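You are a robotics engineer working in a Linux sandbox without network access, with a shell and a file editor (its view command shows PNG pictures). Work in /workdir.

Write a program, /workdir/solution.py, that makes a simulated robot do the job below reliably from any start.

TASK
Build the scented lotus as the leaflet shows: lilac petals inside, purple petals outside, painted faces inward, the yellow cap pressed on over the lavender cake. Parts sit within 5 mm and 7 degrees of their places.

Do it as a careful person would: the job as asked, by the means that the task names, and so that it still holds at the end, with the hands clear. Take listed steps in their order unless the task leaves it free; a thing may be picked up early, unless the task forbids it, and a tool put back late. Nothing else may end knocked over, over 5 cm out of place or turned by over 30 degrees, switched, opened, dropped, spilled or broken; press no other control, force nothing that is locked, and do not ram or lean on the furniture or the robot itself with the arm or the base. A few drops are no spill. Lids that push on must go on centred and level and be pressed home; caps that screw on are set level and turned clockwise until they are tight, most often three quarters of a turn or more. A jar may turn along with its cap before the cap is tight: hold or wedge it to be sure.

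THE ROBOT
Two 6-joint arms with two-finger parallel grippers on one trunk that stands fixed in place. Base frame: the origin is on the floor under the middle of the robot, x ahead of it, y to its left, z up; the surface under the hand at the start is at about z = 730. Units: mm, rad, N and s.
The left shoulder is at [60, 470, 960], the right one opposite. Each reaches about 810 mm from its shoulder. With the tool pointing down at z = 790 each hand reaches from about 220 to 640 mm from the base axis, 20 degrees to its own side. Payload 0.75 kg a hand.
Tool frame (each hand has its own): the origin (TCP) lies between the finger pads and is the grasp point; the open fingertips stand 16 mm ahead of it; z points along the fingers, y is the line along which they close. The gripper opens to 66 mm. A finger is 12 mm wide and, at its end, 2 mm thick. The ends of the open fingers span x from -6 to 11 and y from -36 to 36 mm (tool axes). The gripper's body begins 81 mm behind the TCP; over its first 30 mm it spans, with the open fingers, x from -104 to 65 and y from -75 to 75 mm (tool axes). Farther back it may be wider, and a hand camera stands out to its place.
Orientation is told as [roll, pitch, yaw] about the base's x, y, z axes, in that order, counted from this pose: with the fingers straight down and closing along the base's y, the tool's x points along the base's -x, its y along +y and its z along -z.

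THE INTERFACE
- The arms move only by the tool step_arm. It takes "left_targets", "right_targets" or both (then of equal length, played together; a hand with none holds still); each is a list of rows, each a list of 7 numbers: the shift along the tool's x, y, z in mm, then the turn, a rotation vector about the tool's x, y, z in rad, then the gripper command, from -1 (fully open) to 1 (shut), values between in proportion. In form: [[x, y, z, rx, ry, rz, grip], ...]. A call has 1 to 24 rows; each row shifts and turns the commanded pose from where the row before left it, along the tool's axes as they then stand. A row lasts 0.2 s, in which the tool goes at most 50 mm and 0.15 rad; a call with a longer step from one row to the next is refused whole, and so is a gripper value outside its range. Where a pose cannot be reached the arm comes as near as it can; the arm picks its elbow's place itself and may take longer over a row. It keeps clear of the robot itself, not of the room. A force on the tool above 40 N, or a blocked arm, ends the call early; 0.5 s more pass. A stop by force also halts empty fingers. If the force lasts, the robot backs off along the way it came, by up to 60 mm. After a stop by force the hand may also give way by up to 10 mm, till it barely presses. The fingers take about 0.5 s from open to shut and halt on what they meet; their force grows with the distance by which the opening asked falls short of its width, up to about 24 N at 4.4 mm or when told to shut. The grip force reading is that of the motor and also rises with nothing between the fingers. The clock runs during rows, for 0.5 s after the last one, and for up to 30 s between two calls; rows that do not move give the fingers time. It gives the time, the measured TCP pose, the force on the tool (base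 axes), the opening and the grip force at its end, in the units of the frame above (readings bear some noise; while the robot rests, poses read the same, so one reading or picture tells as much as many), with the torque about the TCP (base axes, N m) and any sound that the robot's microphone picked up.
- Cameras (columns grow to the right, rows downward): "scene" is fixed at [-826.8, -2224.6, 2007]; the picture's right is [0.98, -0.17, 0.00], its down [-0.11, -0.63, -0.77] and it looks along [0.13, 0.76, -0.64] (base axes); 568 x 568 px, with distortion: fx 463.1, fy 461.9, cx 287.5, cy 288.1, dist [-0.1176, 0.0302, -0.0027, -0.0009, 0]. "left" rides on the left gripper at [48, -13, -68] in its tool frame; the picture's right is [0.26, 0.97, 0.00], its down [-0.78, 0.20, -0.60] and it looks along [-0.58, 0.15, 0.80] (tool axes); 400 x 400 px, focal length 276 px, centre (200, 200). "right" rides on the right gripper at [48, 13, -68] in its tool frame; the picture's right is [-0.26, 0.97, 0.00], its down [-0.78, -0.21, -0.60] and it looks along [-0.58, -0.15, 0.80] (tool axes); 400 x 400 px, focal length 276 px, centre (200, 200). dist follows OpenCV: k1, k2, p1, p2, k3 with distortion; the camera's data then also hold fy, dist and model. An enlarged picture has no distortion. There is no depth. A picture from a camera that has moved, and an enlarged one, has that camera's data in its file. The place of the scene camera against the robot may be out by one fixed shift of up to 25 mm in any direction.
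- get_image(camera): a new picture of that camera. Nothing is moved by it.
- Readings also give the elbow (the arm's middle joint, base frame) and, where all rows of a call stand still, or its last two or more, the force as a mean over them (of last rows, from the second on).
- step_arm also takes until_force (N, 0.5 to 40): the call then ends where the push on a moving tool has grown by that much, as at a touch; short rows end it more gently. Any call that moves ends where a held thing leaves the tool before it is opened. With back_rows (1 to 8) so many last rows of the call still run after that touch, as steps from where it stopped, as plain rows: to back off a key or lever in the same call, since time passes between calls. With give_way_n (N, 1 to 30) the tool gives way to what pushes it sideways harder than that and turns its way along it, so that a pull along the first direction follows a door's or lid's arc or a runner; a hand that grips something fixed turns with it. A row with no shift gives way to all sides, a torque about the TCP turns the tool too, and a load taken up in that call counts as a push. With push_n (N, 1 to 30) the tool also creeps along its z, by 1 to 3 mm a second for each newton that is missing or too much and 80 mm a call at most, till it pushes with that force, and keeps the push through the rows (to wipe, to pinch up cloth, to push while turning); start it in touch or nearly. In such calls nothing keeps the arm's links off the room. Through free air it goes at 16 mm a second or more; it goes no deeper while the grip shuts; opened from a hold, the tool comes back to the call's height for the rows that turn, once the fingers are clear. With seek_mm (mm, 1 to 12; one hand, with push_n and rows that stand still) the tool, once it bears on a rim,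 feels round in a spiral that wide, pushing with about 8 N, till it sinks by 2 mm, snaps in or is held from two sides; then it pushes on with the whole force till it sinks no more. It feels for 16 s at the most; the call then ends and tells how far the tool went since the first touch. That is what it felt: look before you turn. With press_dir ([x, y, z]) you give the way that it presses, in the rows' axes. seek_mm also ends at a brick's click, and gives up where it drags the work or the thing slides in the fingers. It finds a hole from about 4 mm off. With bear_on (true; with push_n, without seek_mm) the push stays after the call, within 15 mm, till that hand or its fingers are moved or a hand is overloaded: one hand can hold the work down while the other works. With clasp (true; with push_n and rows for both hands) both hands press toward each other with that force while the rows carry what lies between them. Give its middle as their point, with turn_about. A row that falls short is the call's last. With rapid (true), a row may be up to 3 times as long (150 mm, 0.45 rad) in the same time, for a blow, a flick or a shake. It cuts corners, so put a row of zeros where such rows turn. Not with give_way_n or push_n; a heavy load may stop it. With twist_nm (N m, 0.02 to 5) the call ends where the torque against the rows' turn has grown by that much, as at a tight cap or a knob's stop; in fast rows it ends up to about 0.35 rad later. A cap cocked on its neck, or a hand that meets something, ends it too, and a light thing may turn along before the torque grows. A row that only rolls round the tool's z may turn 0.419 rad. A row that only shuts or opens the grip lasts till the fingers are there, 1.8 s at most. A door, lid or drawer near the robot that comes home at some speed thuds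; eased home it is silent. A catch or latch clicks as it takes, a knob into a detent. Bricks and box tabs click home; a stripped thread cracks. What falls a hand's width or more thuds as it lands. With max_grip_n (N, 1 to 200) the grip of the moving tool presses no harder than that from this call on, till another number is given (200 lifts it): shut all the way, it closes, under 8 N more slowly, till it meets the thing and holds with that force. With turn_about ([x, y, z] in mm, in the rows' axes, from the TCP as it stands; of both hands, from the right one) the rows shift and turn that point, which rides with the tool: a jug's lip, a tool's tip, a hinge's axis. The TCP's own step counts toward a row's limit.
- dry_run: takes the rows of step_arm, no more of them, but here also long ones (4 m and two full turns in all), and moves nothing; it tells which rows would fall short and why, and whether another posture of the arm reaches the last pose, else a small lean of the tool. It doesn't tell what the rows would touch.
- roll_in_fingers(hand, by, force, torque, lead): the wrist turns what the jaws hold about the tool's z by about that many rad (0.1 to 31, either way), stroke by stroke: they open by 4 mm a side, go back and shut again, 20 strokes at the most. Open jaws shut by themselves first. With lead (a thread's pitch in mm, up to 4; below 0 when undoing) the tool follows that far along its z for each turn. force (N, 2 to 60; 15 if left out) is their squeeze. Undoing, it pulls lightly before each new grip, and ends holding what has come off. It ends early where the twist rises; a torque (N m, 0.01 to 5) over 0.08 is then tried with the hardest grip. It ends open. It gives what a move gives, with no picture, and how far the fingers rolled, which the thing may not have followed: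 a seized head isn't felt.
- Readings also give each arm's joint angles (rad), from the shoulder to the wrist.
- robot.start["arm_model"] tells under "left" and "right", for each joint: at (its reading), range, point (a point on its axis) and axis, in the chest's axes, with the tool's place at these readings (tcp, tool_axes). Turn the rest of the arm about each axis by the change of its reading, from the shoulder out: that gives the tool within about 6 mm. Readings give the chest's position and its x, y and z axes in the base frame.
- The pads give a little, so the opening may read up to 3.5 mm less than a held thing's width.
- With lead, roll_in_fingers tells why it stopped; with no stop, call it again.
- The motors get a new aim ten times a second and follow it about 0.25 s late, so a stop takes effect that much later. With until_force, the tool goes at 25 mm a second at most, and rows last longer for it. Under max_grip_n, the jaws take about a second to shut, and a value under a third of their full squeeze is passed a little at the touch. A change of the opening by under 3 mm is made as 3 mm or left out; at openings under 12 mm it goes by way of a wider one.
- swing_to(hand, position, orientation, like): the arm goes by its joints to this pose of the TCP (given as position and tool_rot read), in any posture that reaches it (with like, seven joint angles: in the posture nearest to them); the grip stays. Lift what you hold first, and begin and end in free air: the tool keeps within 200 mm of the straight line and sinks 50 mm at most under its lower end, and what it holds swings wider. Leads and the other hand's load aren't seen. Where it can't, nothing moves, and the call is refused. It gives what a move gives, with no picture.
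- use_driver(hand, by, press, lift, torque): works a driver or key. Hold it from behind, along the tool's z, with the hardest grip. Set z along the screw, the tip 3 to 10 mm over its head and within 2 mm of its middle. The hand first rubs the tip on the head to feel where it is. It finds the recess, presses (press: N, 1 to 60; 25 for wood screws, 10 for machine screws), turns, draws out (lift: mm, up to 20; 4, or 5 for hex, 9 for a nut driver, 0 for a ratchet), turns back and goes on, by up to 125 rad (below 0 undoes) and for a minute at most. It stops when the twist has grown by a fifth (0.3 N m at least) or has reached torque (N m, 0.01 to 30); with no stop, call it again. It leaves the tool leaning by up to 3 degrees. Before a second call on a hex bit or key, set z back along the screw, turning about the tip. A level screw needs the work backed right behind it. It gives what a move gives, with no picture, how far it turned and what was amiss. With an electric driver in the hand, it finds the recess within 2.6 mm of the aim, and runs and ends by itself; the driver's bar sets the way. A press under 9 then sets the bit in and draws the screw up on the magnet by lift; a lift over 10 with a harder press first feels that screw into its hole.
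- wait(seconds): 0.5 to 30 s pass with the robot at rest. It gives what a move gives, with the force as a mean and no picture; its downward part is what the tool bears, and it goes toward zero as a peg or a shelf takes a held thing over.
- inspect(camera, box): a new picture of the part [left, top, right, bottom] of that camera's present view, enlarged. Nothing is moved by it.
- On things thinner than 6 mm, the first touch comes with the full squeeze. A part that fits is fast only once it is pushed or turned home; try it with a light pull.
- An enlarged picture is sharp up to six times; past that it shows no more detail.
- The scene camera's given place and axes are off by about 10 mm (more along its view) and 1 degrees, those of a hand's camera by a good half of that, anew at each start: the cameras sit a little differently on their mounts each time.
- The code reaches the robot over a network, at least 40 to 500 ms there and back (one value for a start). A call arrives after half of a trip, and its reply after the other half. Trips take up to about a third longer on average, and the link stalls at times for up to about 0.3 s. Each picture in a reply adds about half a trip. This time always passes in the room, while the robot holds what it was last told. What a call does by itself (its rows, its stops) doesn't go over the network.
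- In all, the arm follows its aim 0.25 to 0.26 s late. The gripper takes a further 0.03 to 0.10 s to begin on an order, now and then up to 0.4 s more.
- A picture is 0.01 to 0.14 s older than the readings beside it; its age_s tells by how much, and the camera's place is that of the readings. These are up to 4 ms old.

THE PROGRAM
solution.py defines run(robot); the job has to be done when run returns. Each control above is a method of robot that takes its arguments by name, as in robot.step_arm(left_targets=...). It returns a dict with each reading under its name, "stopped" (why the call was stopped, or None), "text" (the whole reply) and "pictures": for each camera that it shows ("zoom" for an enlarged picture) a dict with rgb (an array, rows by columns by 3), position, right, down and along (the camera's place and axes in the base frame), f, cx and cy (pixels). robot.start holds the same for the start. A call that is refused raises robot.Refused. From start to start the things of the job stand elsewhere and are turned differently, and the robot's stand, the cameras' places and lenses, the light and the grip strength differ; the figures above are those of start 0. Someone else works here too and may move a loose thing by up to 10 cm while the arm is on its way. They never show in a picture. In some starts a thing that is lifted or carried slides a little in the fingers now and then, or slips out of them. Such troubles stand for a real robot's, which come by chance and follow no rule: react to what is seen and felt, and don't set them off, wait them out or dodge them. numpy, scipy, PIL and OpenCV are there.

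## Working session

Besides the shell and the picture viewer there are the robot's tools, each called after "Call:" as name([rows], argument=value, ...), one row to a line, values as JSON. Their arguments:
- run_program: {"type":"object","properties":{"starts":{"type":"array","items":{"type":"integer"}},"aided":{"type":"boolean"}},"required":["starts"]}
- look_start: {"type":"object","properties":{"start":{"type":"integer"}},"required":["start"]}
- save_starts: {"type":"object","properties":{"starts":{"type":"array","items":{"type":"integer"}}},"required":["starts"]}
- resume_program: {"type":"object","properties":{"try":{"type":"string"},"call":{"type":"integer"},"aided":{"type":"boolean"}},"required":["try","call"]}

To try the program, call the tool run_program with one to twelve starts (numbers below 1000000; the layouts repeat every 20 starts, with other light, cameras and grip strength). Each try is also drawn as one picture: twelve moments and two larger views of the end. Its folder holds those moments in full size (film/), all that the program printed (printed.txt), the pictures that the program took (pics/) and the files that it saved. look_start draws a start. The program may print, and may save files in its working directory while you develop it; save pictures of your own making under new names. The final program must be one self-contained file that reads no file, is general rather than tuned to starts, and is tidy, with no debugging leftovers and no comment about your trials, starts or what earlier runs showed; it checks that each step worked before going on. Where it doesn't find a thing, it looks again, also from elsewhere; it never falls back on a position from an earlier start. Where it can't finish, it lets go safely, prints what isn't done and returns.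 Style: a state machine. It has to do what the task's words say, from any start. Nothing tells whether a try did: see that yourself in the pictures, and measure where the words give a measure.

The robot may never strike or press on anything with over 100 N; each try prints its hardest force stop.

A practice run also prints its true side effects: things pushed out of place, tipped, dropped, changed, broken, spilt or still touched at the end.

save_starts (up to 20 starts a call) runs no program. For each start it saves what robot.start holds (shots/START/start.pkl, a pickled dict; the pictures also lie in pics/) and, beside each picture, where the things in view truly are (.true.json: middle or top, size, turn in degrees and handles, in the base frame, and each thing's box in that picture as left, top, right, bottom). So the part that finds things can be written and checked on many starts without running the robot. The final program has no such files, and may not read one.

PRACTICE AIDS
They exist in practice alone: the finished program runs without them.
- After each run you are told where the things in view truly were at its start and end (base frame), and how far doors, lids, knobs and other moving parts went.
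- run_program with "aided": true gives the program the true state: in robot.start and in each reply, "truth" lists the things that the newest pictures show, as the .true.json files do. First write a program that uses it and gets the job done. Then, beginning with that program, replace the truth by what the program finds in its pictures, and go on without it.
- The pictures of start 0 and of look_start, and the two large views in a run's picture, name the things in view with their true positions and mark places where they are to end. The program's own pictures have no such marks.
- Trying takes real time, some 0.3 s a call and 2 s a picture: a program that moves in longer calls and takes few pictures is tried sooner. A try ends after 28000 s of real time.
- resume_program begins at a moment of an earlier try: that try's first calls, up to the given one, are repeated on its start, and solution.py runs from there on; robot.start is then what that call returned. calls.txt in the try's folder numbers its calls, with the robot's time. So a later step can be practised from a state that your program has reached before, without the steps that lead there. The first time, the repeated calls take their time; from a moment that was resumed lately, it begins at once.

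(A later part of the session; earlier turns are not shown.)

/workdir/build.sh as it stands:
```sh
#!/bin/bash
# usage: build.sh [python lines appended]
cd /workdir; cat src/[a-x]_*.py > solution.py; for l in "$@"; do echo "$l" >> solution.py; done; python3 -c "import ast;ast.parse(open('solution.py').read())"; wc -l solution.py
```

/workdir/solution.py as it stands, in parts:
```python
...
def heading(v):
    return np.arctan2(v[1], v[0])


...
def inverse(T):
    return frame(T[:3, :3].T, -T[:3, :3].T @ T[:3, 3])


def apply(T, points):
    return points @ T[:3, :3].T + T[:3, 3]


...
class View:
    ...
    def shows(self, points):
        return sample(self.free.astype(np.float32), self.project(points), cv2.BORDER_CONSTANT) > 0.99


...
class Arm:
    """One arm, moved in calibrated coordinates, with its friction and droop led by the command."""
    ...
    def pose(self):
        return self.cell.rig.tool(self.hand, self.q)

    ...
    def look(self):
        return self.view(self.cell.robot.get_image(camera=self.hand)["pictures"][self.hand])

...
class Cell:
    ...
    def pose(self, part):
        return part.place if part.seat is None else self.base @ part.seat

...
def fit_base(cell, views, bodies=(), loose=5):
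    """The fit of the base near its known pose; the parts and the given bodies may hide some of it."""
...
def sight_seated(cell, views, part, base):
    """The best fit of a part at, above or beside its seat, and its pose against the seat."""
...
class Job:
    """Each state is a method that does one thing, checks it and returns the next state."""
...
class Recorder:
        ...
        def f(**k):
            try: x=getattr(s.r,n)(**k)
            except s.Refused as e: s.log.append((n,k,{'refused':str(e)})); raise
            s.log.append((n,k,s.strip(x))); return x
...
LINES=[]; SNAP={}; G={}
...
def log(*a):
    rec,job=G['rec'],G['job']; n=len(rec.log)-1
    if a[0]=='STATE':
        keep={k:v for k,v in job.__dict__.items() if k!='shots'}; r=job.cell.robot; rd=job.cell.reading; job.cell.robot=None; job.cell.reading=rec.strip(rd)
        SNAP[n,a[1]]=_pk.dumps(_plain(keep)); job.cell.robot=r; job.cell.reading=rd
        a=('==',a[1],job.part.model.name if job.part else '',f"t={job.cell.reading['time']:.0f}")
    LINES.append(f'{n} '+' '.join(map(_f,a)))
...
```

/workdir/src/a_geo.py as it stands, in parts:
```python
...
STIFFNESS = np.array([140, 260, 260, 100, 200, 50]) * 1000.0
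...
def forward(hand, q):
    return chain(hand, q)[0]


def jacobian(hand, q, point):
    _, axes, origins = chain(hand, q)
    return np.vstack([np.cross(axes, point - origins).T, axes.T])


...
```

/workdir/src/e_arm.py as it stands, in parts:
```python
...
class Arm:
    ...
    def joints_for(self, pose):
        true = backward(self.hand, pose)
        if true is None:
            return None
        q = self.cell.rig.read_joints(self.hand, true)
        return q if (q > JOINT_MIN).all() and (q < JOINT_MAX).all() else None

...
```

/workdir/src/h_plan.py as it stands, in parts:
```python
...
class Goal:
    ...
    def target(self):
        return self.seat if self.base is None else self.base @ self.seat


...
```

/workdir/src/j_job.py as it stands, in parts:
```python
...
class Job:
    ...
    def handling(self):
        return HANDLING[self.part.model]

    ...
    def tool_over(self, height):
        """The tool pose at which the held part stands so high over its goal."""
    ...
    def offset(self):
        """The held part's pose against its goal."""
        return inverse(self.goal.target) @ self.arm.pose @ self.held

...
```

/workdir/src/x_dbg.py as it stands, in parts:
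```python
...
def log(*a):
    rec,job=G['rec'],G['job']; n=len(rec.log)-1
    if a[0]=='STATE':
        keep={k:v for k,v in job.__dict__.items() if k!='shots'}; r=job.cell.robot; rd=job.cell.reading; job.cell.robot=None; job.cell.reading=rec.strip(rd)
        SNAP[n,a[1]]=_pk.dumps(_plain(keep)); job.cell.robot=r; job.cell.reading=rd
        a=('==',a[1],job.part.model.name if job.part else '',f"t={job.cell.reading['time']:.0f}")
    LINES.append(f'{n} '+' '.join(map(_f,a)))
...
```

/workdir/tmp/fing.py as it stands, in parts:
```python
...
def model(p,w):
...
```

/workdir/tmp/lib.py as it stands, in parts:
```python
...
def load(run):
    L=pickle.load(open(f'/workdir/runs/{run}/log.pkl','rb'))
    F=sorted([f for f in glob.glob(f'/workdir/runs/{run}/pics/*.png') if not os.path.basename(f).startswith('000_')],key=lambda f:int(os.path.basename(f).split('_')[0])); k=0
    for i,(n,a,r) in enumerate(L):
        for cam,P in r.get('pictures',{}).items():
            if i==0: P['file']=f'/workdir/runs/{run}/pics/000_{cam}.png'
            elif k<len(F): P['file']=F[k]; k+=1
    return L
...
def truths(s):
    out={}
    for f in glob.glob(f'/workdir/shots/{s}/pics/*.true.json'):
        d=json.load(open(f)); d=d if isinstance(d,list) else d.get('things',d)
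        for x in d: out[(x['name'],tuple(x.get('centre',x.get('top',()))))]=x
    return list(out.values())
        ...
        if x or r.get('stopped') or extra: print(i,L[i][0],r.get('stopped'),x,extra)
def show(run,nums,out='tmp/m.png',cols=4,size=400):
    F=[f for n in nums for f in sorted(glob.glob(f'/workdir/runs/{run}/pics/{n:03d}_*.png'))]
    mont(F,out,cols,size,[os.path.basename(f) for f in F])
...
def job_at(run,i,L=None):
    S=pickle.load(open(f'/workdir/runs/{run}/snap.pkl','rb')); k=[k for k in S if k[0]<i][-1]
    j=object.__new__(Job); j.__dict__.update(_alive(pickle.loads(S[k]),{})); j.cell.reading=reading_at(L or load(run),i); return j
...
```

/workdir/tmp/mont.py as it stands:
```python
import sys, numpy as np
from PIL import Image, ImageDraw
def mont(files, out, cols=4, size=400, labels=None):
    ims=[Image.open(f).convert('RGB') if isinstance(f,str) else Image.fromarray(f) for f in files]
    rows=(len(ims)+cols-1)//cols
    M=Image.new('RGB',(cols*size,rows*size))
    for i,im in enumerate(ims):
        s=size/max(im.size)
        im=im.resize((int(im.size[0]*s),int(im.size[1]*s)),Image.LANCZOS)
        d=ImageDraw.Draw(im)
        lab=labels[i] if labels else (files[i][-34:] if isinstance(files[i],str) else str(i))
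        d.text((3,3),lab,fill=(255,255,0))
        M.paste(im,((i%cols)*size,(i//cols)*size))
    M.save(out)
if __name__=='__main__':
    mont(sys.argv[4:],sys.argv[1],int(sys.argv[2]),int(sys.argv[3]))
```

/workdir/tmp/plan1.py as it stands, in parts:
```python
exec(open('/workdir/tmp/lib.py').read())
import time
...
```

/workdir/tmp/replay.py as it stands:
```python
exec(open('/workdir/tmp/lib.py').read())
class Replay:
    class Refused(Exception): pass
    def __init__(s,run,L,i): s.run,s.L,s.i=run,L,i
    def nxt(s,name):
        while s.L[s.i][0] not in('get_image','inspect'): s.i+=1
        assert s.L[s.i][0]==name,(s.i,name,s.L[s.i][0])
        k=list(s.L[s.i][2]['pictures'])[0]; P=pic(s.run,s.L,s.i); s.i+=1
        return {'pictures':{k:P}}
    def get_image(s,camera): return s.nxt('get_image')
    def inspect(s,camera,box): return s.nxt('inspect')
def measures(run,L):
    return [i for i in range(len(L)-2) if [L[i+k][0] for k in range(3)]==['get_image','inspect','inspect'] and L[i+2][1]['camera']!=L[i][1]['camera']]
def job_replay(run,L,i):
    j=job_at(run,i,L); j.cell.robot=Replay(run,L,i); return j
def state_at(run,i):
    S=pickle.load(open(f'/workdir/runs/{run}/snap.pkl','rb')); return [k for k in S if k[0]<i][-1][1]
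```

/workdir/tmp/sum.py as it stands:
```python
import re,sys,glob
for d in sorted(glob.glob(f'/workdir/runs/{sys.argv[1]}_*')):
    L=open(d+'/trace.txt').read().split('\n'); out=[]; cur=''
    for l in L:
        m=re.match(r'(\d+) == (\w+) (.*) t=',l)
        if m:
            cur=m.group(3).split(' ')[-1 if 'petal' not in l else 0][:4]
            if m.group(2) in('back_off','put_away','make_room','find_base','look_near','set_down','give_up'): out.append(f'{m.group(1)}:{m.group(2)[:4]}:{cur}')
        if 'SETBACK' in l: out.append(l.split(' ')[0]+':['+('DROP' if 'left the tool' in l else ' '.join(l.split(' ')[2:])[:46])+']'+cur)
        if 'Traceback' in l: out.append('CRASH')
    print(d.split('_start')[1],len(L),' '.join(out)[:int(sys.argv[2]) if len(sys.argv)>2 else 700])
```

```bash
cd /workdir && grep -l RESUME tmp/*.py tmp/*.sh dev/* 2>/dev/null; ls dev; cat tmp/sub.py; sed -n 625,642p runs/026_start151/calls.txt | cut -c1-150; cat $(grep -l RESUME tmp/*.py dev/*.py 2>/dev/null | head -1)
```

```text
arm0.py
common.py
e2.py
e3.py
e4.py
e5.py
e6.py
e7.py
h1.py
id1.py
id2.py
id3.py
kin.py
vis0.py
def sub(f,*pairs):
    f='/workdir/src/'+f; s=open(f).read()
    for a,b in pairs:
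        assert s.count(a)==1,(f,a,s.count(a))
        s=s.replace(a,b)
    open(f,'w').write(s)
def cut(f,start,end,new):
    f='/workdir/src/'+f; s=open(f).read(); assert s.count(start)==1,(start,s.count(start)); a=s.index(start); b=s.index(end,a+1) if end else len(s)
    open(f,'w').write(s[:a]+new+s[b:])
625 1276.4 s step_arm
626 1279.5 s step_arm
627 1285.1 s step_arm
628 1288.4 s step_arm
629 1289.2 s swing_to
630 1291.5 s step_arm
631 1297.1 s step_arm
632 1297.3 s get_image
633 1297.5 s inspect
634 1303.7 s step_arm
635 1309.2 s step_arm
636 1310.0 s swing_to
637 1314.4 s step_arm
638 1314.6 s get_image
639 1317.1 s step_arm
640 1318.5 s step_arm
641 1320.2 s step_arm
642 1322.5 s step_arm
```

```bash
cd /workdir && cp solution.py tmp/solution_026.py && cat > tmp/res.py <<'E'
import sys,pickle,zlib,base64,subprocess
run,n,state=sys.argv[1],int(sys.argv[2]),sys.argv[3]
S=pickle.load(open(f'/workdir/runs/{run}/snap.pkl','rb'))
subprocess.run(['/workdir/build.sh',*[open(f).read() for f in sys.argv[4:]]])
open('/workdir/solution.py','a').write(f"RESUME=({state!r},{base64.b64encode(zlib.compress(S[n,state]))!r})\n")
E
cat > tmp/exp1.py <<'E'
_send=Arm.send
def _leans(arm,tag):
    c=arm.cell; v=arm.look(); keep=c.base
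    if abs(arm.opening-29.9)<1.5 and 'grip' in G: c.base=arm.pose@inverse(G['grip'])
    n=len(LINES); f=fit_base(c,[v]); c.base=keep; out=[]
    if f.match>0.5:
        if abs(arm.opening-29.9)<1.5: G['grip']=inverse(f.pose)@arm.pose
        for k,p in enumerate(c.parts[8:]):
            if p.fitted and v.shows(apply(f.pose@p.seat,p.model.points)).mean()>0.4:
                fit,e=sight_seated(c,[v],p,f.pose)
                out.append(f'{k}@{np.degrees(heading((f.pose@p.seat)[:,0])):.0f}: {fit.match:.2f} {fit.count} {apply(e,150*Z)[:2]}')
    del LINES[n:]; log('LEAN',tag,f.match,f.pose[:3,2]*57,f.pose[:3,3],*out)
def _send2(a,*x,**k):
    _send(a,*x,**k)
    if list(SNAP)[-1][1]=='turn_base' and a.pose[2,3]<860: _leans(a,a.opening)
Arm.send=_send2
Job.plan=lambda s:None
E
python3 tmp/res.py 026_start151 633 turn_base tmp/exp1.py
```

```text
2357 solution.py
```

Call:
resume_program(try="026_start151", call=633)

```text
start 151: the program ran to its end; ended at 1298 s after 0 calls; force stops 0; side effects: none; picture: runs/027_start151/film.png
truly, at the start (base frame, mm): scent cup middle [347.0, 142.0, 752.0], turned -92.0 degrees; lavender cake middle [419.0, 289.0, 754.0], turned -6.0 degrees; lilac petal middle [358.0, 305.0, 810.0], turned -90.0 degrees; lilac petal middle [418.0, 342.0, 810.0], turned -90.0 degrees; lilac petal middle [478.0, 379.0, 810.0], turned -90.0 degrees; lilac petal middle [538.0, 416.0, 810.0], turned -90.0 degrees; lilac petal middle [598.0, 453.0, 810.0], turned -90.0 degrees; purple petal middle [351.0, -145.0, 825.0], turned -90.0 degrees; purple petal middle [411.0, -182.0, 825.0], turned -90.0 degrees; purple petal middle [471.0, -219.0, 825.0], turned -90.0 degrees; purple petal middle [531.0, -256.0, 825.0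], turned -90.0 degrees; purple petal middle [591.0, -293.0, 825.0], turned -90.0 degrees; flower heart cap middle [582.0, -189.0, 754.0], turned 171.0 degrees; lotus base middle [515.0, 80.0, 764.0], turned -90.0 degrees; grey craft board middle [480.0, 80.0, 744.0], turned -90.0 degrees; scented lotus leaflet middle [797.0, 140.0, 863.0], turned -98.0 degrees
truly, at the end (base frame, mm): scent cup middle [516.0, 80.0, 776.0], turned 56.0 degrees; lavender cake middle [516.0, 79.0, 784.0], turned 43.0 degrees; lilac petal middle [534.0, 132.0, 833.0], turned -18.0 degrees; lilac petal middle [472.0, 113.0, 833.0], turned 54.0 degrees; lilac petal middle [472.0, 48.0, 833.0], turned 126.0 degrees; lilac petal middle [533.0, 28.0, 833.0], turned -162.0 degrees; lilac petal middle [571.0, 80.0, 833.0], turned -90.0 degrees; purple petal middle [608.0, 147.0, 835.0], turned -54.0 degrees; purple petal middle [608.0, 13.0, 836.0], turned -126.0 degrees; purple petal middle [481.0, -28.0, 835.0], turned 162.0 degrees; purple petal middle [588.0, -293.0, 825.0], turned -90.0 degrees; flower heart cap middle [516.0, 80.0, 798.0], turned -131.0 degrees; grey craft board middle [481.0, 80.0, 744.0], turned -90.0 degrees; lotus base middle [516.0, 80.0, 764.0], turned -162.0 degrees
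Traceback (most recent call last):
  File "solution.py", line 2334, in run
    job.run()
    ~~~~~~~^^
  File "solution.py", line 1686, in run
    log("STATE", state.__name__)
    ~~~^^^^^^^^^^^^^^^^^^^^^^^^^
  File "solution.py", line 2295, in log
    SNAP[n,a[1]]=_pk.dumps(_plain(keep)); job.cell.robot=r; job.cell.reading=rd
                 ~~~~~~~~~^^^^^^^^^^^^^^
_pickle.PicklingError: Can't pickle <class '<run_path>.Job'>: import of module '<run_path>' failed
last: .dumps(_plain(keep)); job.cell.robot=r; job.cell.reading=rd
                 ~~~~~~~~~^^^^^^^^^^^^^^
_pickle.PicklingError: Can't pickle <class '<run_path>.Job'>: import of module '<run_path>' failed
 built 12
```

```bash
cd /workdir && sed -i "s/if k!='shots'}/if k not in('shots','calibrate')}/" src/x_dbg.py && python3 tmp/res.py 026_start151 633 turn_base tmp/exp1.py
```

```text
2357 solution.py
```

Call:
resume_program(try="026_start151", call=633)

```text
start 151: the program ran to its end; ended at 1374 s after 50 calls; force stops 0; side effects: none; picture: runs/028_start151/film.png
truly, at the start (base frame, mm): scent cup middle [347.0, 142.0, 752.0], turned -92.0 degrees; lavender cake middle [419.0, 289.0, 754.0], turned -6.0 degrees; lilac petal middle [358.0, 305.0, 810.0], turned -90.0 degrees; lilac petal middle [418.0, 342.0, 810.0], turned -90.0 degrees; lilac petal middle [478.0, 379.0, 810.0], turned -90.0 degrees; lilac petal middle [538.0, 416.0, 810.0], turned -90.0 degrees; lilac petal middle [598.0, 453.0, 810.0], turned -90.0 degrees; purple petal middle [351.0, -145.0, 825.0], turned -90.0 degrees; purple petal middle [411.0, -182.0, 825.0], turned -90.0 degrees; purple petal middle [471.0, -219.0, 825.0], turned -90.0 degrees; purple petal middle [531.0, -256.0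, 825.0], turned -90.0 degrees; purple petal middle [591.0, -293.0, 825.0], turned -90.0 degrees; flower heart cap middle [582.0, -189.0, 754.0], turned 171.0 degrees; lotus base middle [515.0, 80.0, 764.0], turned -90.0 degrees; grey craft board middle [480.0, 80.0, 744.0], turned -90.0 degrees; scented lotus leaflet middle [797.0, 140.0, 863.0], turned -98.0 degrees
truly, at the end (base frame, mm): scent cup middle [517.0, 77.0, 776.0], turned 128.0 degrees; lilac petal middle [472.0, 110.0, 833.0], turned 54.0 degrees; lilac petal middle [471.0, 46.0, 833.0], turned 126.0 degrees; lilac petal middle [533.0, 26.0, 833.0], turned -162.0 degrees; lilac petal middle [571.0, 77.0, 833.0], turned -90.0 degrees; lilac petal middle [533.0, 129.0, 833.0], turned -18.0 degrees; purple petal middle [402.0, 78.0, 835.0], turned 90.0 degrees; purple petal middle [481.0, 186.0, 835.0], turned 18.0 degrees; purple petal middle [609.0, 143.0, 836.0], turned -54.0 degrees; purple petal middle [608.0, 11.0, 835.0], turned -126.0 degrees; purple petal middle [588.0, -293.0, 825.0], turned -90.0 degrees; flower heart cap middle [517.0, 77.0, 798.0], turned -59.0 degrees; lotus base middle [516.0, 78.0, 764.0], turned -90.0 degrees; grey craft board middle [481.0, 80.0, 744.0], turned -90.0 degrees; scented lotus leaflet middle [797.0, 140.0, 863.0], turned -98.0 degrees
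last: 50 == <lambda> purple petal t=1373 built 12
```

```bash
cd /workdir && cut -c1-250 runs/028_start151/trace.txt
```

```text
0 == turn_base purple petal t=1297
3 stroke left [ 0.4 -0.  -0.9] [-0.9  0.  -0.4] 2.63
5 LEAN 45.90 0.75 [ 0.2 -0.2 57. ] [514.9  81.2 738.9] 4@36: 0.83 36 [7.3 1.1]
6 base 0.76 350 [ 2.6 -1.1 -2.1  0.2  0.2 -0.2]
8 LEAN 45.90 0.72 [ 0.2 -0.2 57. ] [515.2  81.6 739.1] 4@36: 0.78 15 [1.9 3. ]
10 LEAN 29.90 0.73 [ 0.2 -0.1 57. ] [515.3  80.  738.6] 4@37: 0.77 14 [4.2 2.3]
12 LEAN 29.90 0.72 [ 0.2 -0.2 57. ] [469.4  80.4 738.6] 4@36: 0.23 50 [ 5.8 15.5]
12 leg 29.90 [-0.2  0.8 -0.1  0.1 -0.2 -0.2] [12.3, -7.3, -5.4] [0.33, 0.05, 0.09]
14 LEAN 29.90 0.75 [ 0.4 -0.3 57. ] [468.   66.5 737.5] 4@48: 0.00 0 [ 0. -0.]
14 leg 29.90 [-3.1 -0.3 -1.2  0.3  0.4 -0.4] [-8.4, 12.2, 4.5] [-0.33, -0.07, -0.39]
16 LEAN 29.90 0.75 [ 0.4 -0.2 57. ] [471.9  53.5 737.9] 4@60: 0.00 0 [ 0. -0.]
16 leg 29.90 [-3.9 -1.5 -0.9  0.1  0.6 -0.8] [-8.9, 12.3, 2.4] [-0.29, -0.24, -0.38]
18 LEAN 29.90 0.73 [ 0.3 -0.  57. ] [516.4  74.  738.4] 4@61: 0.19 40 [-2.3 -7.3]
18 leg 29.90 [-0.9 -1.7 -0.4 -0.3  0.5 -0.3] [-14.5, 9.1, 2.7] [0.2, 0.0, 0.04]
20 LEAN 29.90 0.73 [ 0.3 -0.1 57. ] [516.2  74.3 737.6] 4@61: 0.86 13 [1.9 2.7]
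22 LEAN 45.90 0.75 [ 0.1 -0.1 57. ] [516.6  74.2 739. ] 4@61: 0.85 13 [1.9 2.9]
24 LEAN 45.90 0.74 [ 0.2 -0.2 57. ] [516.3  74.7 738.1] 4@61: 0.86 32 [5.1 1.6]
25 base 0.74 363 [ 1.3 -0.9 -3.   0.2  0.3  0. ]
25 base now [  3.2  -6.3   0.    0.    0.  -47.2]
25 == choose purple petal t=1337
25 == turn_base purple petal t=1337
28 stroke right [ 0.4 -0.  -0.9] [-0.9  0.  -0.4] 2.59
30 LEAN 45.70 0.68 [ 0.1  0.  57. ] [514.5  75.4 740.2] 3@-11: 0.61 38 [3.1 2.1]
31 base 0.70 392 [-1.9  0.7 -0.7 -0.   0.2  0.1]
33 LEAN 45.70 0.72 [ 0.1 -0.  57. ] [514.3  75.8 740.1] 3@-11: 0.71 16 [ 8.2 -5.7]
35 LEAN 29.90 0.74 [ 0.3 -0.  57. ] [514.3  76.3 739.5] 3@-11: 0.70 16 [ 4.8 -6.2]
37 LEAN 29.90 0.72 [ 0.3 -0.1 57. ] [462.1  50.8 740.7] 3@-11: 0.11 54 [-2.  6.]
37 leg 29.90 [ 2.1 -0.3  1.   0.  -0.2 -0.1] [12.8, 12.9, -4.6] [-0.04, -0.14, -0.18]
39 LEAN 29.90 0.72 [ 0.3  0.  57. ] [470.9  36.  740.1] 3@12: 0.03 19 [ 0.2 -0.5]
39 leg 29.90 [-2.8  3.9  0.2  0.1  0.2 -0.1] [2.7, 8.6, -4.0] [-0.5, -0.24, -0.31]
41 LEAN 30.10 0.72 [ 0.2  0.1 57. ] [491.8  21.1 739.9] 3@35: 0.03 22 [ 0.7 -1.8]
41 leg 30.10 [-2.2  0.8 -0.2  0.1  0.6 -0.6] [-11.7, -8.7, 3.0] [-0.02, -0.66, -0.38]
43 LEAN 29.90 0.72 [ 0.1  0.2 57. ] [513.9  79.1 739.9] 3@36: 0.51 31 [ 5.  -4.3]
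43 leg 29.90 [ 2.3 -1.2 -0.1 -0.5 -0.  -0.1] [-14.8, -19.2, 2.3] [0.17, -0.35, -0.15]
45 LEAN 29.90 0.71 [ 0.2  0.2 57. ] [513.6  79.  739.2] 3@36: 0.86 15 [ 5.5 -3.5]
47 LEAN 45.90 0.73 [ 0.1  0.1 57. ] [513.8  79.2 740. ] 3@36: 0.86 15 [ 3.1 -5.2]
49 LEAN 45.90 0.71 [ 0.   0.1 57. ] [515.   78.6 740.4] 3@36: 0.86 36 [ 5.3 -3.7]
50 base 0.71 384 [ 0.1 -0.3 -0.5 -0.   0.  -0.1]
50 base now [ 1.8 -2.2  0.   0.   0.  -0.1]
50 == choose purple petal t=1373
50 == <lambda> purple petal t=1373
```

```bash
cd /workdir && ls runs/028_start151/pics | tr '\n' ' '; python3 - <<'E'
exec(open('/workdir/tmp/lib.py').read())
F=sorted(glob.glob('runs/028_start151/pics/*.png'),key=lambda f:int(os.path.basename(f).split('_')[0]))
F=F[-20:]
ims=[cv2.resize(cv2.imread(f)[200:400,100:320],None,fx=1.45,fy=1.45) for f in F]
ims=[cv2.putText((im*1.0).astype(np.uint8),os.path.basename(f),(3,12),0,.4,(0,255,255)) for im,f in zip(ims,F)]
cv2.imwrite('tmp/m.png',np.vstack([np.hstack(ims[i:i+5]) for i in range(0,20,5)]))
E
```

```text
694_zoom.json 694_zoom.png 699_left.json 699_left.png 700_left.json 700_left.png 702_left.json 702_left.png 704_left.json 704_left.png 706_left.json 706_left.png 708_left.json 708_left.png 710_left.json 710_left.png 712_left.json 712_left.png 714_left.json 714_left.png 716_left.json 716_left.png 718_left.json 718_left.png 719_left.json 719_left.png 724_right.json 724_right.png 725_right.json 725_right.png 727_right.json 727_right.png 729_right.json 729_right.png 731_right.json 731_right.png 733_right.json 733_right.png 735_right.json 735_right.png 738_right.json 738_right.png 740_right.json 740_right.png 742_right.json 742_right.png 744_right.json 744_right.png 745_right.json 745_right.png 
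```

View /workdir/tmp/m.png

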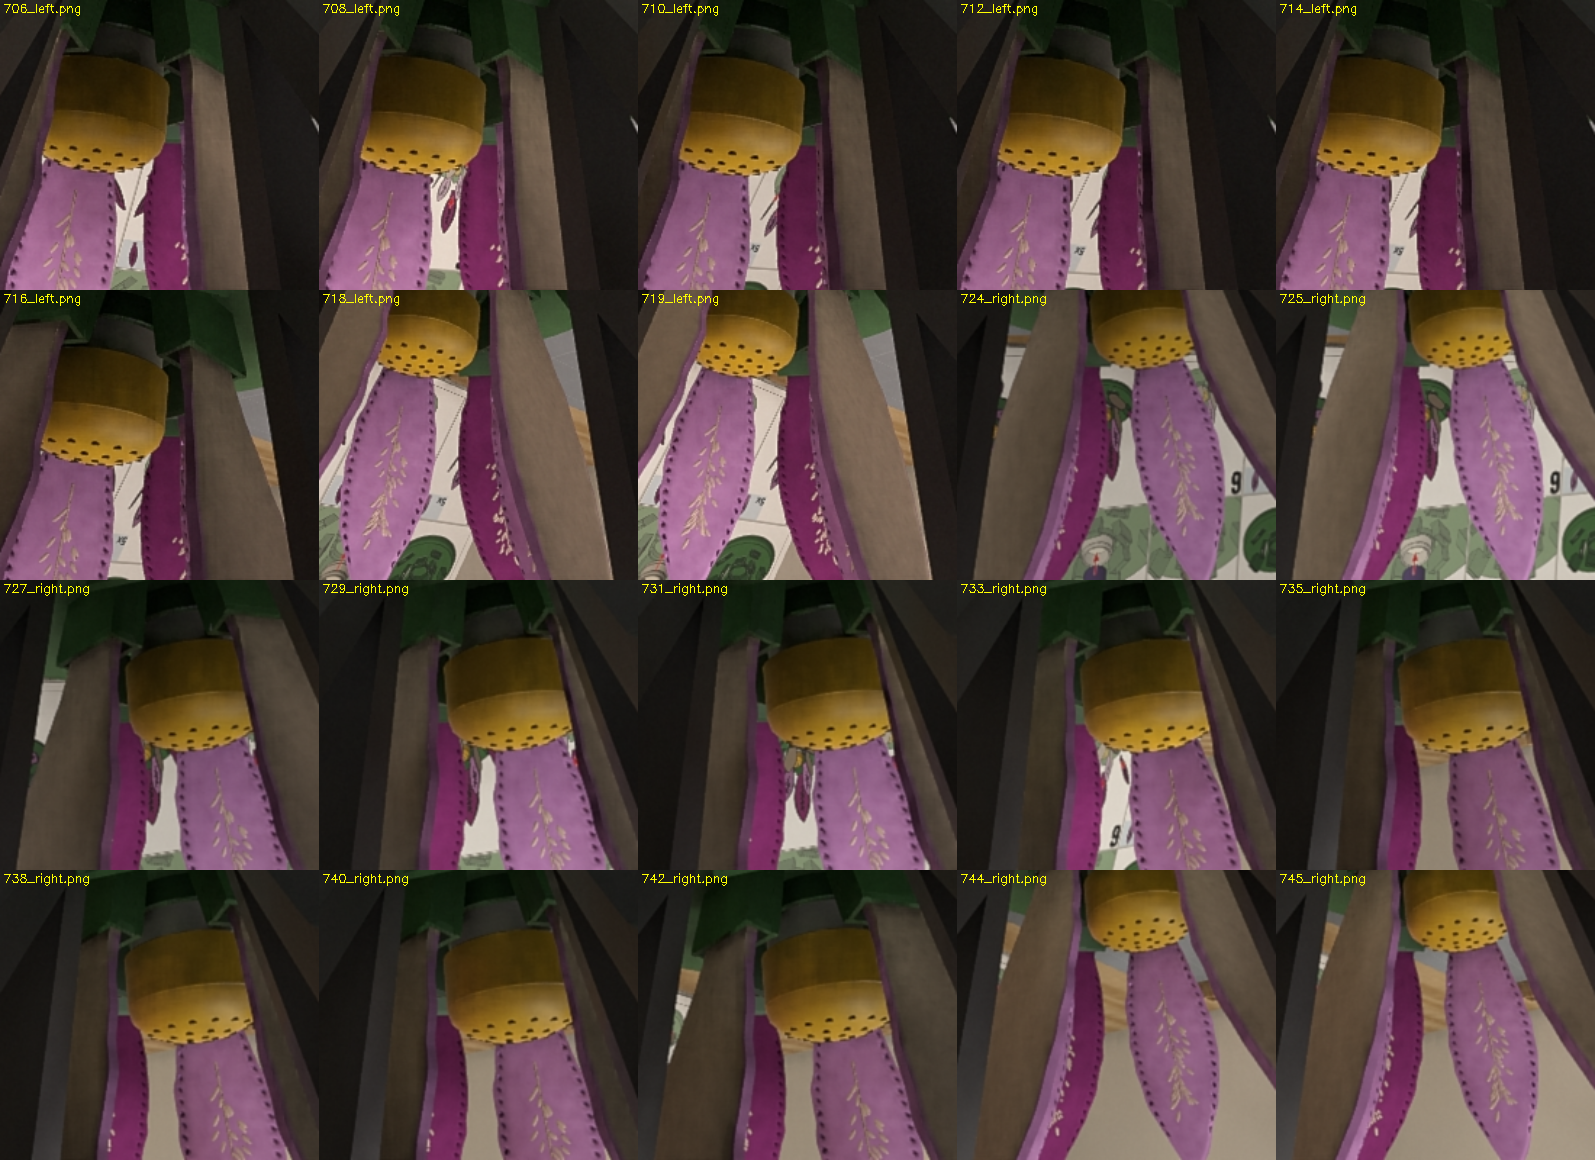

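```bash
cd /workdir && python3 tmp/sum.py 026 420; grep -n "" runs/026_start154/trace.txt | awk -F: '{print $2 $3 $4}' | awk '$1>=60 && $1<=140' | grep -v " base \| held" | cut -c1-170
```

```text
140 570 165:back:lila 379:back:lila
141 599 226:back:lila 234:back:lila 436:back:purp 497:back:purp
144 544 
145 575 381:back:lila 590:back:purp
146 617 79:back:cup 80:[the left arm cannot reach along its line]cup 82:put_:cup 180:back:cap 681:back:purp 690:back:purp
147 600 233:back:lila 443:back:purp
148 590 75:back:cup 79:put_:cup 151:[the lavender cake is not between the fingers]cake
149 578 105:set_:cake 404:back:lila
151 590 141:set_:cap 491:back:purp 608:back:purp
154 840 81:back:cup 82:[the left arm cannot reach along its line]cup 84:put_:cup 137:make:cake 164:back:lila 171:back:lila 178:back:lila 185:back:lila 187:put_:lila 200:back:lila 209:back:lila 218:back:lila 227:back:lila 229:put_:lila 240:back:lila 249:back:lila 258:back:lila 297:set_:cake 434:back:lila 492:back:lila 635:back:purp 642:back:purp 649:back:purp
155 543 
156 544 
65 loose 0.85 688 [ 2.1 -1.2 -0.1  0.6 -0.2  0. ] [522.1 263.5 753.7]
65 == take scent cup t=152
68 grip 41.20 12.30
69 == carry scent cup t=163
71 == align scent cup t=173
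73 offset [-1.   2.2 25.1] [-0.3  0.5  0.3]
73 == enter scent cup t=173
74 lower 15.10 0.00 [-0.  -1.7 16. ] [0.7 2.3 1.8] 41.20 None
76 mouth [-1.2  1.8 12.3]
77 lower 2.60 0.00 [-0.9 -1.7  7.1] [ 6.4 17.2  4.3] 41.20 None
77 == press scent cup t=180
78 lower -2 0 [ 0.5 -0.5  2.8] [2.7 5.  8.1] 41.20 None
79 lower -2 4 [ 0.1 -0.2  1.4] [ 4.5 14.   9.3] 41.20 None
81 pressed [-1.4 -1.6  3.6] [ 6.7  7.5 56.1]
81 == back_off scent cup t=183
82 SETBACK the left arm cannot reach along its line
82 == recover scent cup t=188
84 == choose scent cup t=191
84 == carry scent cup t=191
84 == put_away scent cup t=191
87 == release scent cup t=203
90 == choose scent cup t=209
90 == examine scent cup t=209
100 posture (0.84 0.35 680 [ 0. -0.  1.]) (0.84 0.35 679 [ 0. -0.  1.]) (0.84 0.35 673 [ 0. -0.  1.]) (0.84 0.35 678 [ 0. -0.  1.]) (0.84 0.35 676 [ 0. -0.  1.]) (0.83 0.
100 examined [518.9 263.8 753.6] [ 0. -0.  1.] [514.3 267.  775.6]
100 == plan scent cup t=230
100 grasp left [ 0.5  0.  -0.9] 3.38 60 [561.2  33.5 764.2]
100 == approach scent cup t=230
107 loose 0.85 694 [ 2.6 -0.1 -0.1  0.7 -0.2  0. ] [521.5 263.5 753.5]
107 == take scent cup t=253
110 grip 41.20 13.10
111 == carry scent cup t=264
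113 == align scent cup t=274
115 offset [-1.1  0.7 25.4] [-0.5  0.3  0.1]
115 == enter scent cup t=274
116 lower 15.10 0.00 [-0.3  0.8 13.7] [-0.1 -0.1  2.8] 41.20 None
116 mouth [-0.3  0.8 13.7]
117 lower 2.60 0.00 [0.  0.6 1. ] [3.2 7.1 3. ] 41.20 None
117 == press scent cup t=278
118 lower -2 0 [-0.3 -0.3 -1.7] [-0.9 -2.4  7.4] 41.20 None
119 lower -2 4 [-0.9 -0.6 -2.2] [-0.5 -0.5  7.7] 41.20 None
121 pressed [ 0.1 -0.8  0.4] [ 0.3  0.7 57. ]
121 == release scent cup t=281
124 == choose scent cup t=287
124 == check scent cup t=287
129 seated scent cup 0.81 642 [ 0.  -0.7  0.4 -0.1  0.2 -0. ]
129 == choose scent cup t=293
129 == examine lavender cake t=293
137 posture (0.74 0.70 281 [-1.  -0.1 -0. ]) (0.74 0.70 282 [-1.  -0.1 -0. ]) (0.73 0.71 285 [1.  0.1 0. ]) (0.73 0.71 283 [1.  0.1 0. ]) (0.73 0.70 281 [-1.  -0.1 -0. ])
137 examined [726.4 379.6 746.3] [1.  0.1 0. ] [722.7 378.2 750.6]
137 == plan lavender cake t=307
137 == make_room lavender cake t=307
137 == approach lilac petal t=307
```

```bash
cd /workdir && awk '$1<=64' runs/026_start154/trace.txt | grep "parts\|found" | cut -c1-420; awk '$1>=137 && $1<=330' runs/026_start154/trace.txt | grep -v " base \| held\|lookout\|== align\|== enter\|== choose" | cut -c1-130; python3 - <<'E'
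exec(open('/workdir/tmp/lib.py').read())
for k,t in enumerate(truths(14)):
    if 'petal' not in t['name']: print({a:b for a,b in t.items() if a in('name','centre','tilt')})
E
```

```text
49 found scent cup (0.87 [522.8 262.6 755.2]) (0.29 [731.7 -88.7 755.2])
49 found lavender cake (0.55 [715.8 371.  755.2])
49 found yellow cap (0.92 [ 582.5 -133.2  755.2])
49 parts (sce [523. 263. 742.] 0) (lav [716. 371. 740.] 0) (yel [ 582. -133.  740.] 0) (lil [401. 259. 743.] -1) (lil [640. 408. 741.] 5) (lil [462. 296. 743.] 0) (lil [519. 333. 742.] -1) (lil [579. 371. 743.] -3) (pur [ 462. -229.  744.] 1) (pur [ 403. -191.  743.] -3) (pur [ 645. -337.  744.] -1) (pur [ 522. -264.  745.] 0) (pur [ 583. -302.  745.] 2)
137 posture (0.74 0.70 281 [-1.  -0.1 -0. ]) (0.74 0.70 282 [-1.  -0.1 -0. ]) (0.73 0.71 285 [1.  0.1 0. ]) (0.73 0.71 283 [1.  0.
137 examined [726.4 379.6 746.3] [1.  0.1 0. ] [722.7 378.2 750.6]
137 == plan lavender cake t=307
137 == make_room lavender cake t=307
137 == approach lilac petal t=307
141 loose 0.78 132 [ 0.7 -1.6  3.2 -0.7  1.5 -1.9] [645.9 407.  811.1]
141 == take lilac petal t=318
148 grip 3.10 32.60
149 == carry lilac petal t=334
157 offset [ 1.4 -0.7 23.7] [ 0.8 -0.4  0.7]
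161 offset [-2.1  2.2 37.8] [ 0.  -0.1  0.1]
162 lower 24.50 0.00 [-1.1 -1.3 24. ] [-0.8 -1.4  2.7] 2.80 None
163 mouth [ 0.7  0.6 24.1]
164 lower 12.00 0.00 [-4.4  2.9 20.4] [  5.5 -10.8  15.4] 2.80 None
164 == back_off lilac petal t=368
169 offset [-0.8 -2.2 36.1] [-1.  -0.1 -0.8]
170 lower 24.50 0.00 [-0.6 -0.8 25. ] [-1.4  1.6  2.3] 2.80 None
170 mouth [-0.6 -0.8 25. ]
171 lower 12.00 0.00 [-4.8  2.5 19.9] [  5.2 -10.3  14.3] 2.80 None
171 == back_off lilac petal t=379
176 offset [ 1.6 -2.4 37. ] [-1.  -0.3 -1. ]
177 lower 24.50 0.00 [ 0.2 -0.3 25. ] [-1.   0.7  2.1] 2.80 None
177 mouth [ 0.2 -0.3 25. ]
178 lower 12.00 0.00 [-1.4  2.2 17.6] [ 4.7 -9.7 10.1] 2.80 None
178 == back_off lilac petal t=389
183 offset [ 0.3 -1.  35.3] [-0.6 -0.1 -0.7]
184 lower 24.50 0.00 [ 0.  -0.8 24.8] [-0.7 -0.4  3.1] 2.80 None
184 mouth [ 0.  -0.8 24.8]
185 lower 12.00 0.00 [-3.7  2.4 19.6] [ 5.  -9.9 14.5] 2.80 None
185 == back_off lilac petal t=399
187 == put_away lilac petal t=402
187 == carry lilac petal t=402
196 offset [ 2.5 -2.6 34. ] [-0.3  1.4 -1. ]
197 lower 24.50 0.00 [-2.  -0.4 25.3] [5.8 7.5 3.9] 2.80 None
199 mouth [-2.1 -0.4 25.6]
200 lower 12.00 0.00 [-5.1 -2.9 20.3] [ 6.8  9.7 17. ] 2.80 None
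200 == back_off lilac petal t=434
205 offset [-0.4  1.3 36.7] [ 0.3 -0.6  0.4]
206 lower 24.50 0.00 [-2.1 -0.4 25.5] [4.7 5.7 4.5] 2.80 None
208 mouth [-0.  -1.7 24.1]
209 lower 12.00 0.00 [-4.  -4.1 19.6] [ 7.  10.2 15.3] 2.80 None
209 == back_off lilac petal t=448
214 offset [ 0.7 -0.3 36.1] [0.1 0.  0.1]
215 lower 24.50 0.00 [-1.9 -0.1 24.9] [3.3 4.5 3.8] 2.80 None
217 mouth [ 1.6  1.  23.6]
218 lower 12.00 0.00 [-1.7 -0.7 17.1] [ 6.2  8.4 11.8] 2.80 None
218 == back_off lilac petal t=462
223 offset [-1.8 -0.  36.8] [-0.  -0.   0.1]
224 lower 24.50 0.00 [-1.7  0.1 25.3] [4.9 6.5 3.4] 2.80 None
226 mouth [-0.4  0.3 24.7]
227 lower 12.00 0.00 [-2.1 -1.1 16.9] [ 7.9  9.8 11.8] 2.80 None
227 == back_off lilac petal t=475
229 == put_away lilac petal t=478
229 == carry lilac petal t=478
238 offset [ 1.9 -1.5 35. ] [0.2 0.1 0.5]
239 lower 24.50 0.00 [ 0.6 -1.  25.1] [ 3.1 -7.3  3.2] 2.80 None
239 mouth [ 0.6 -1.  25.1]
240 lower 12.00 0.00 [-1.8  2.1 16.7] [  4.8 -11.2  11.3] 2.80 None
240 == back_off lilac petal t=508
245 offset [ 2.2 -3.5 36.4] [-1.  -0.5 -0.6]
246 lower 24.50 0.00 [ 1.9 -2.2 23.3] [ 1.5 -4.1  3.5] 2.80 None
248 mouth [-0.6 -0.4 24.2]
249 lower 12.00 0.00 [-2.4  1.7 17.9] [  5.3 -10.1  12.1] 2.80 None
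249 == back_off lilac petal t=522
254 offset [-0.1 -0.8 36. ] [-0.5 -0.1 -0.4]
255 lower 24.50 0.00 [ 0.8 -2.3 23.2] [ 1.1 -1.9  2.8] 2.80 None
257 mouth [-0.4  1.3 24.9]
258 lower 12.00 0.00 [-1.5  1.2 17. ] [  5.  -10.3  12.4] 2.80 None
258 == back_off lilac petal t=536
263 offset [-0.2 -0.8 36. ] [-0.4 -0.1 -0.3]
264 lower 24.50 0.00 [ 0.3 -0.3 24.3] [ 2.5 -6.2  3.5] 2.80 None
264 mouth [ 0.3 -0.3 24.3]
265 lower 12.00 0.00 [-0.9 -0.6 13.1] [ 3.3 -5.7  4.4] 2.80 None
265 == press lilac petal t=546
266 lower -2 0 [-0.2  1.3  0.3] [ 3.4 -6.4  8.1] 2.80 None
267 lower -2 4 [-0.2  1.1 -0.4] [-0.9  0.6 13.6] 2.80 None
268 lower -2 8 [-0.3  2.4  0.6] [-1.7  1.7 16.2] 2.80 None
271 pressed [-0.2  1.   1.7] [ 0.5 -0.2 57. ]
271 == release lilac petal t=551
274 == examine lavender cake t=561
285 posture (0.78 0.73 284 [-1.  -0.1 -0. ]) (0.77 0.73 284 [-1.  -0.1 -0. ]) (0.77 0.73 284 [1.  0.1 0. ]) (0.77 0.73 287 [1.  0.
285 examined [725.4 378.  746.6] [1.  0.1 0. ] [722.  377.1 748.8]
285 == plan lavender cake t=587
285 grasp left [0.9 0.  0.5] 6.96 38.00 [586.8 232.7 755.2]
285 == approach lavender cake t=587
290 loose 0.77 304 [-1.5 -0.1 -0.4 -0.   0.1  0.3] [723.9 378.1 746.1]
290 == take lavender cake t=599
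293 grip 29.80 4.00
294 == carry lavender cake t=609
297 offset [-34.4   0.2  -1.2] [0.2 0.1 0.2]
297 == set_down lavender cake t=613
298 lower -1.50 0.00 [-0.2 -1.5  0.1] [-2.6  4.1 -5.9] 29.80 None
298 == release lavender cake t=616
301 == examine lavender cake t=621
310 posture (0.72 0.78 232 [1. 0. 0.]) (0.72 0.77 231 [ 1. -0.  0.]) (0.73 0.76 229 [-1. -0. -0.]) (0.72 0.77 232 [1. 0. 0.]) (0.7
310 examined [603.  234.5 755.2] [1. 0. 0.] [604.5 235.  754.8]
310 == plan lavender cake t=636
310 grasp left [-0.8  0.  -0.6] 4.97 48 [561.8  32.7 770.2]
310 == approach lavender cake t=636
315 loose 0.81 290 [-2.  -1.2  0.6 -0.   0.2 -0.3] [601.  233.2 755.8]
315 == take lavender cake t=647
318 grip 29.80 3.70
319 == carry lavender cake t=658
323 offset [ 2.2  0.6 32.4] [-0.3 -0.  -0.1]
324 lower 24.50 0.00 [ 0.2 -0.9 24.6] [2.7 6.3 3.4] 29.80 None
324 mouth [ 0.2 -0.9 24.6]
325 lower 12.00 0.00 [-0.6  0.7 10.8] [ 0.4 -1.6  1.9] 29.80 None
325 == press lavender cake t=672
326 lower -0.50 0 [-1.6 -1.8  2.1] [0.1 3.8 3.1] 29.80 None
326 == release lavender cake t=673
329 == check lavender cake t=678
{'name': 'scent cup', 'centre': [525.0, 261.0, 752.0], 'tilt': 0}
{'name': 'lavender cake', 'centre': [730.0, 375.0, 745.0], 'tilt': 90}
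{'name': 'flower heart cap', 'centre': [589.0, -140.0, 754.0], 'tilt': 0}
{'name': 'grey craft board', 'centre': [530.0, 30.0, 744.0], 'tilt': 0}
{'name': 'lotus base', 'centre': [565.0, 30.0, 764.0], 'tilt': 0}
```

```bash
cd /workdir && cat > tmp/ms.py <<'E'
import re,glob,sys,numpy as np
np.set_printoptions(precision=1,suppress=True,linewidth=200)
def vec(s): return np.array([float(x) for x in s.split()])
R=[]
for pat in sys.argv[1:]:
  for d in sorted(glob.glob(f'/workdir/runs/{pat}_*')):
    part=hand=None; cur=None
    for l in open(d+'/trace.txt'):
        m=re.match(r'(\d+) == (\w+) (.*) t=',l)
        if m: part=m.group(3)
        w=l.split()
        if len(w)<2: continue
        if w[1]=='grasp': hand=w[2]
        V=[vec(s) for s in re.findall(r'\[([-\d. e]+)\]',l)]
        if w[1]=='mouth': mouth=V[0]
        if w[1]=='lower' and w[2]=='12.00' and 'petal' in part:
            cur=dict(run=d[-3:],n=int(w[0]),part=part[:3],hand=hand[0],mouth=mouth,low=V[0],F=V[1],end=None,seen=None); R.append(cur)
        elif w[1]=='lower' and w[2]=='-2' and cur and 'petal' in part: cur['end']=V[0]
        elif w[1]=='pressed' and cur and 'petal' in part: cur['seen']=V[0]
for part in('lil','pur'):
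  for hand in 'lr':
    S=[r for r in R if r['part']==part and r['hand']==hand and r['run']!='154']
    ok=[r for r in S if r['low'][2]<15.4]; bad=[r for r in S if r['low'][2]>=15.4]
    if not S: continue
    print(part,hand,len(ok),len(bad))
    for name,T in(('ok',ok),('bad',bad)):
        if T: print('  ',name,'mouth',np.mean([r['mouth'] for r in T],0),np.std([r['mouth'] for r in T],0),'low',np.mean([r['low'] for r in T],0),np.std([r['low'] for r in T],0),'F',np.mean([r['F'] for r in T],0))
    E=[r for r in ok if r['end'] is not None and r['seen'] is not None]
    print('   end',np.mean([r['end'] for r in E],0),np.std([r['end'] for r in E],0),'seen',np.mean([r['seen'] for r in E],0),np.std([r['seen'] for r in E],0))
    for r in bad: print('     ',r['run'],r['n'],r['mouth'],r['low'],r['F'])
E
python3 tmp/ms.py 025 026
```

```text
lil l 96 19
   ok mouth [ 0.1 -0.1 24.1] [1.2 0.8 1. ] low [-0.1 -0.  11.9] [0.8 0.5 0.9] F [ 4.7 -0.4  3. ]
   bad mouth [-0.3 -0.1 24.4] [1.  0.7 1. ] low [-3.8  0.2 18.7] [1.8 1.7 2.1] F [10.  -0.5 10.6]
   end [-1.2  0.2  0.1] [0.6 0.5 0.6] seen [-0.3 -0.1 -0.1] [0.4 0.5 0.7]
      126 261 [-0.6  0.2 24.1] [-4.6 -0.1 20.5] [13.9 -1.4 11.2]
      126 372 [-0.4  0.1 27.1] [-4.8  0.1 20.7] [ 7.8 -0.4  8.1]
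      126 436 [ 0.2 -2.  24.7] [-2.5  0.7 17.2] [13.  -2.5  8.8]
      130 338 [-1.6 -0.9 25. ] [-5.9  1.1 20.9] [11.1 -2.2 11.6]
      131 634 [-0.4 -0.1 24.7] [-6.  -0.6 21. ] [11.7 -0.9 12.8]
      132 233 [ 0.6 -1.  24.3] [-0.5  0.5 16. ] [ 8.9 -2.5  7.7]
      132 389 [ 0.  -0.6 23.5] [-2.2  1.  17.8] [ 9.5 -1.4 10.1]
      133 352 [ 1.  -0.1 23. ] [-1.5  0.3 16.1] [ 5.6 -2.1  6.3]
      134 121 [-0.8  0.1 24.2] [-4.9 -2.1 16.8] [ 7.1  9.5 15.1]
      134 128 [-0.7 -0.2 23.9] [-6.4 -5.8 20.3] [ 6.7  8.  17.7]
      134 315 [-1.  -0.1 25.6] [-3.7 -0.  18.5] [11.4 -1.2  8.8]
      134 322 [-0.4  0.5 24.3] [-2.6  0.6 17.9] [14.  -1.6  7.6]
      140 165 [-0.8 -0.7 25.5] [-2.4  0.8 16.2] [12.8 -3.2  7.4]
      140 379 [-1.6  0.9 25.1] [-6.  2. 20.] [ 7.5 -0.9  8.3]
      141 226 [ 2.8  0.  22.4] [-3.   0.6 17.1] [ 8.  -1.8  7.8]
      141 234 [-0.6  0.4 23.4] [-1.1  0.2 15.5] [10.3 -1.3  9.1]
      145 381 [-1.3  0.6 24.3] [-3.3  1.1 20.6] [ 3.6 -0.4 14.8]
      147 233 [-1.   0.9 24.9] [-5.7  0.7 19.6] [13.4 -2.2 15.4]
      149 404 [ 0.5  0.8 24.1] [-5.1  2.2 22.9] [13.1 -1.5 12.9]
pur r 96 17
   ok mouth [-0.1  0.  24.3] [1.  0.8 0.8] low [-0.2  0.2 11.7] [0.7 0.6 0.9] F [ 5.1 -4.4  4.8]
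   bad mouth [-0.5  0.3 24.4] [1.9 1.  1.3] low [-6.5  2.7 19.8] [1.7 1.  1.6] F [ 7.2 -6.2 17. ]
   end [-1.7  1.   0.4] [1.  0.7 0.6] seen [-0.   0.1  1.2] [0.3 0.9 1. ]
      122 585 [-0.2  0.8 26.3] [-3.   1.3 16.2] [ 8.3 -8.  14.2]
      122 593 [-1.2  0.3 24.5] [-7.6  2.6 21.3] [ 8.4 -7.2 17.3]
      130 491 [-2.1  1.2 26.2] [-9.   4.3 20.9] [ 6.5 -4.7 19. ]
      130 500 [-2.1  0.5 25.9] [-6.4  1.3 20.3] [ 4.6 -5.5 18.4]
      130 509 [-0.9  0.3 25.6] [-8.   3.  20.4] [ 6.8 -6.5 19.5]
      132 534 [-0.8 -0.3 24. ] [-7.2  2.8 19.6] [ 7.9 -7.3 20.1]
      133 561 [-1.5  0.7 24.8] [-6.   3.3 19.9] [ 5.7 -4.6 15.8]
      133 570 [ 0.1 -0.2 23.7] [-7.7  1.8 20.9] [ 7.3 -6.  19. ]
      133 579 [ 1.2 -0.9 24. ] [-9.1  4.3 20.9] [ 7.6 -6.  21.3]
      141 436 [ 0.2  1.3 23.7] [-4.2  1.5 15.6] [ 6.1 -3.4  4.9]
      141 497 [-2.2  1.6 24.4] [-6.4  2.8 20.3] [ 6.7 -5.  19.7]
      145 590 [-2.1  0.5 24.3] [-6.7  0.9 20.9] [ 6.5 -4.8 18.2]
      146 681 [-1.3  1.3 23.6] [-5.3  2.8 18. ] [ 7.9 -8.2 14.4]
      146 690 [-2.2  1.2 24.6] [-4.3  4.2 19.3] [ 8.3 -8.1 14.8]
      147 443 [-0.4  0.7 25.5] [-8.   3.  20.5] [ 9.5 -6.8 18.3]
      151 491 [ 2.7 -2.4 21.5] [-6.2  3.4 20.3] [ 8.2 -7.3 18.8]
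      151 608 [ 5.1 -1.5 21.6] [-4.9  3.  20.5] [ 5.8 -5.7 15.1]
```

```bash
cd /workdir && cat src/a_geo.py | sed -n 1,154p | grep -n "STIFF\|def \|JOINT" ; cat > tmp/ms2.py <<'E'
exec(open('/workdir/tmp/replay.py').read())
np.set_printoptions(precision=1)
for run,n in [('025_start126',261),('025_start134',121),('025_start134',128),('026_start140',379),('025_start130',491),('026_start146',690),('026_start154',164),('026_start154',200),('026_start154',240),('026_start154',77),('026_start146',180),('026_start148',75)]:
    L=load(run); j=job_at(run,n,L); a=j.arm; q=a.joints_for(j.tool_over(j.handling.travel))
    J=jacobian(a.hand,q,apply(forward(a.hand,q),j.held[:3,3]))[:3]; R=j.goal.target[:3,:3]
    C=R.T@(J/STIFFNESS)@J.T@R
    print(run,n,j.part.model.name,10*C[:,2],j.offset()[:3,3])
E
python3 tmp/ms2.py
```

```text
15:def unit(v):
19:def wrap(angle, period=2 * np.pi):
23:def heading(v):
27:def direction(azimuth, elevation=0.0):
32:def rotation(vector):
36:def rotation_vector(R):
40:def frame(R=np.eye(3), p=(0, 0, 0)):
46:def shift(x, y, z):
50:def turn(axis, angle):
54:def inverse(T):
58:def apply(T, points):
62:def gap(A, B):
67:def nudge(T, step):
71:def lifted(T, height):
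75:def about(pivot, vector):
81:def swing(a, b):
87:def skew(v):
91:def nearest_rotation(columns):
102:JOINT_MIN = np.array([-2.95, -1.7, 0.36, -2.4, 0.22, -2.98])
103:JOINT_MAX = np.array([2.95, 1.195, 2.9, 2.4, 2.12, 2.98])
104:STIFFNESS = np.array([140, 260, 260, 100, 200, 50]) * 1000.0
112:def chain(hand, q):
126:def forward(hand, q):
130:def jacobian(hand, q, point):
135:def backward(hand, T):
149:def hand_moment(hand, q):
025_start126 261 lilac petal [-10.9   1.6  16.3] [-4.6 -0.1 20.5]
025_start134 121 lilac petal [ -6.4 -10.5  11.2] [-4.9 -2.1 16.8]
025_start134 128 lilac petal [ -6.5 -10.6  11.3] [-6.4 -5.8 20.3]
026_start140 379 lilac petal [-9.2  2.5 12.1] [-6.  2. 20.]
025_start130 491 purple petal [-7.   6.8  8. ] [-9.   4.3 20.9]
026_start146 690 purple petal [-8.5 10.7 12. ] [-4.3  4.2 19.3]
026_start154 164 lilac petal [-3.6 12.3 13.6] [-4.4  2.9 20.4]
026_start154 200 lilac petal [-5.9 -9.9 11.2] [-5.1 -2.9 20.3]
026_start154 240 lilac petal [-3.8 12.5 13.7] [-1.8  2.1 16.7]
026_start154 77 scent cup [-3.8 -8.8 23.2] [-0.9 -1.7  7.1]
026_start146 180 yellow cap [-3.7 -8.6 23.5] [-1.  -0.4  5.2]
026_start148 75 scent cup [ 5.8 -6.1 17.8] [ 0.3 -0.6  3.4]
```

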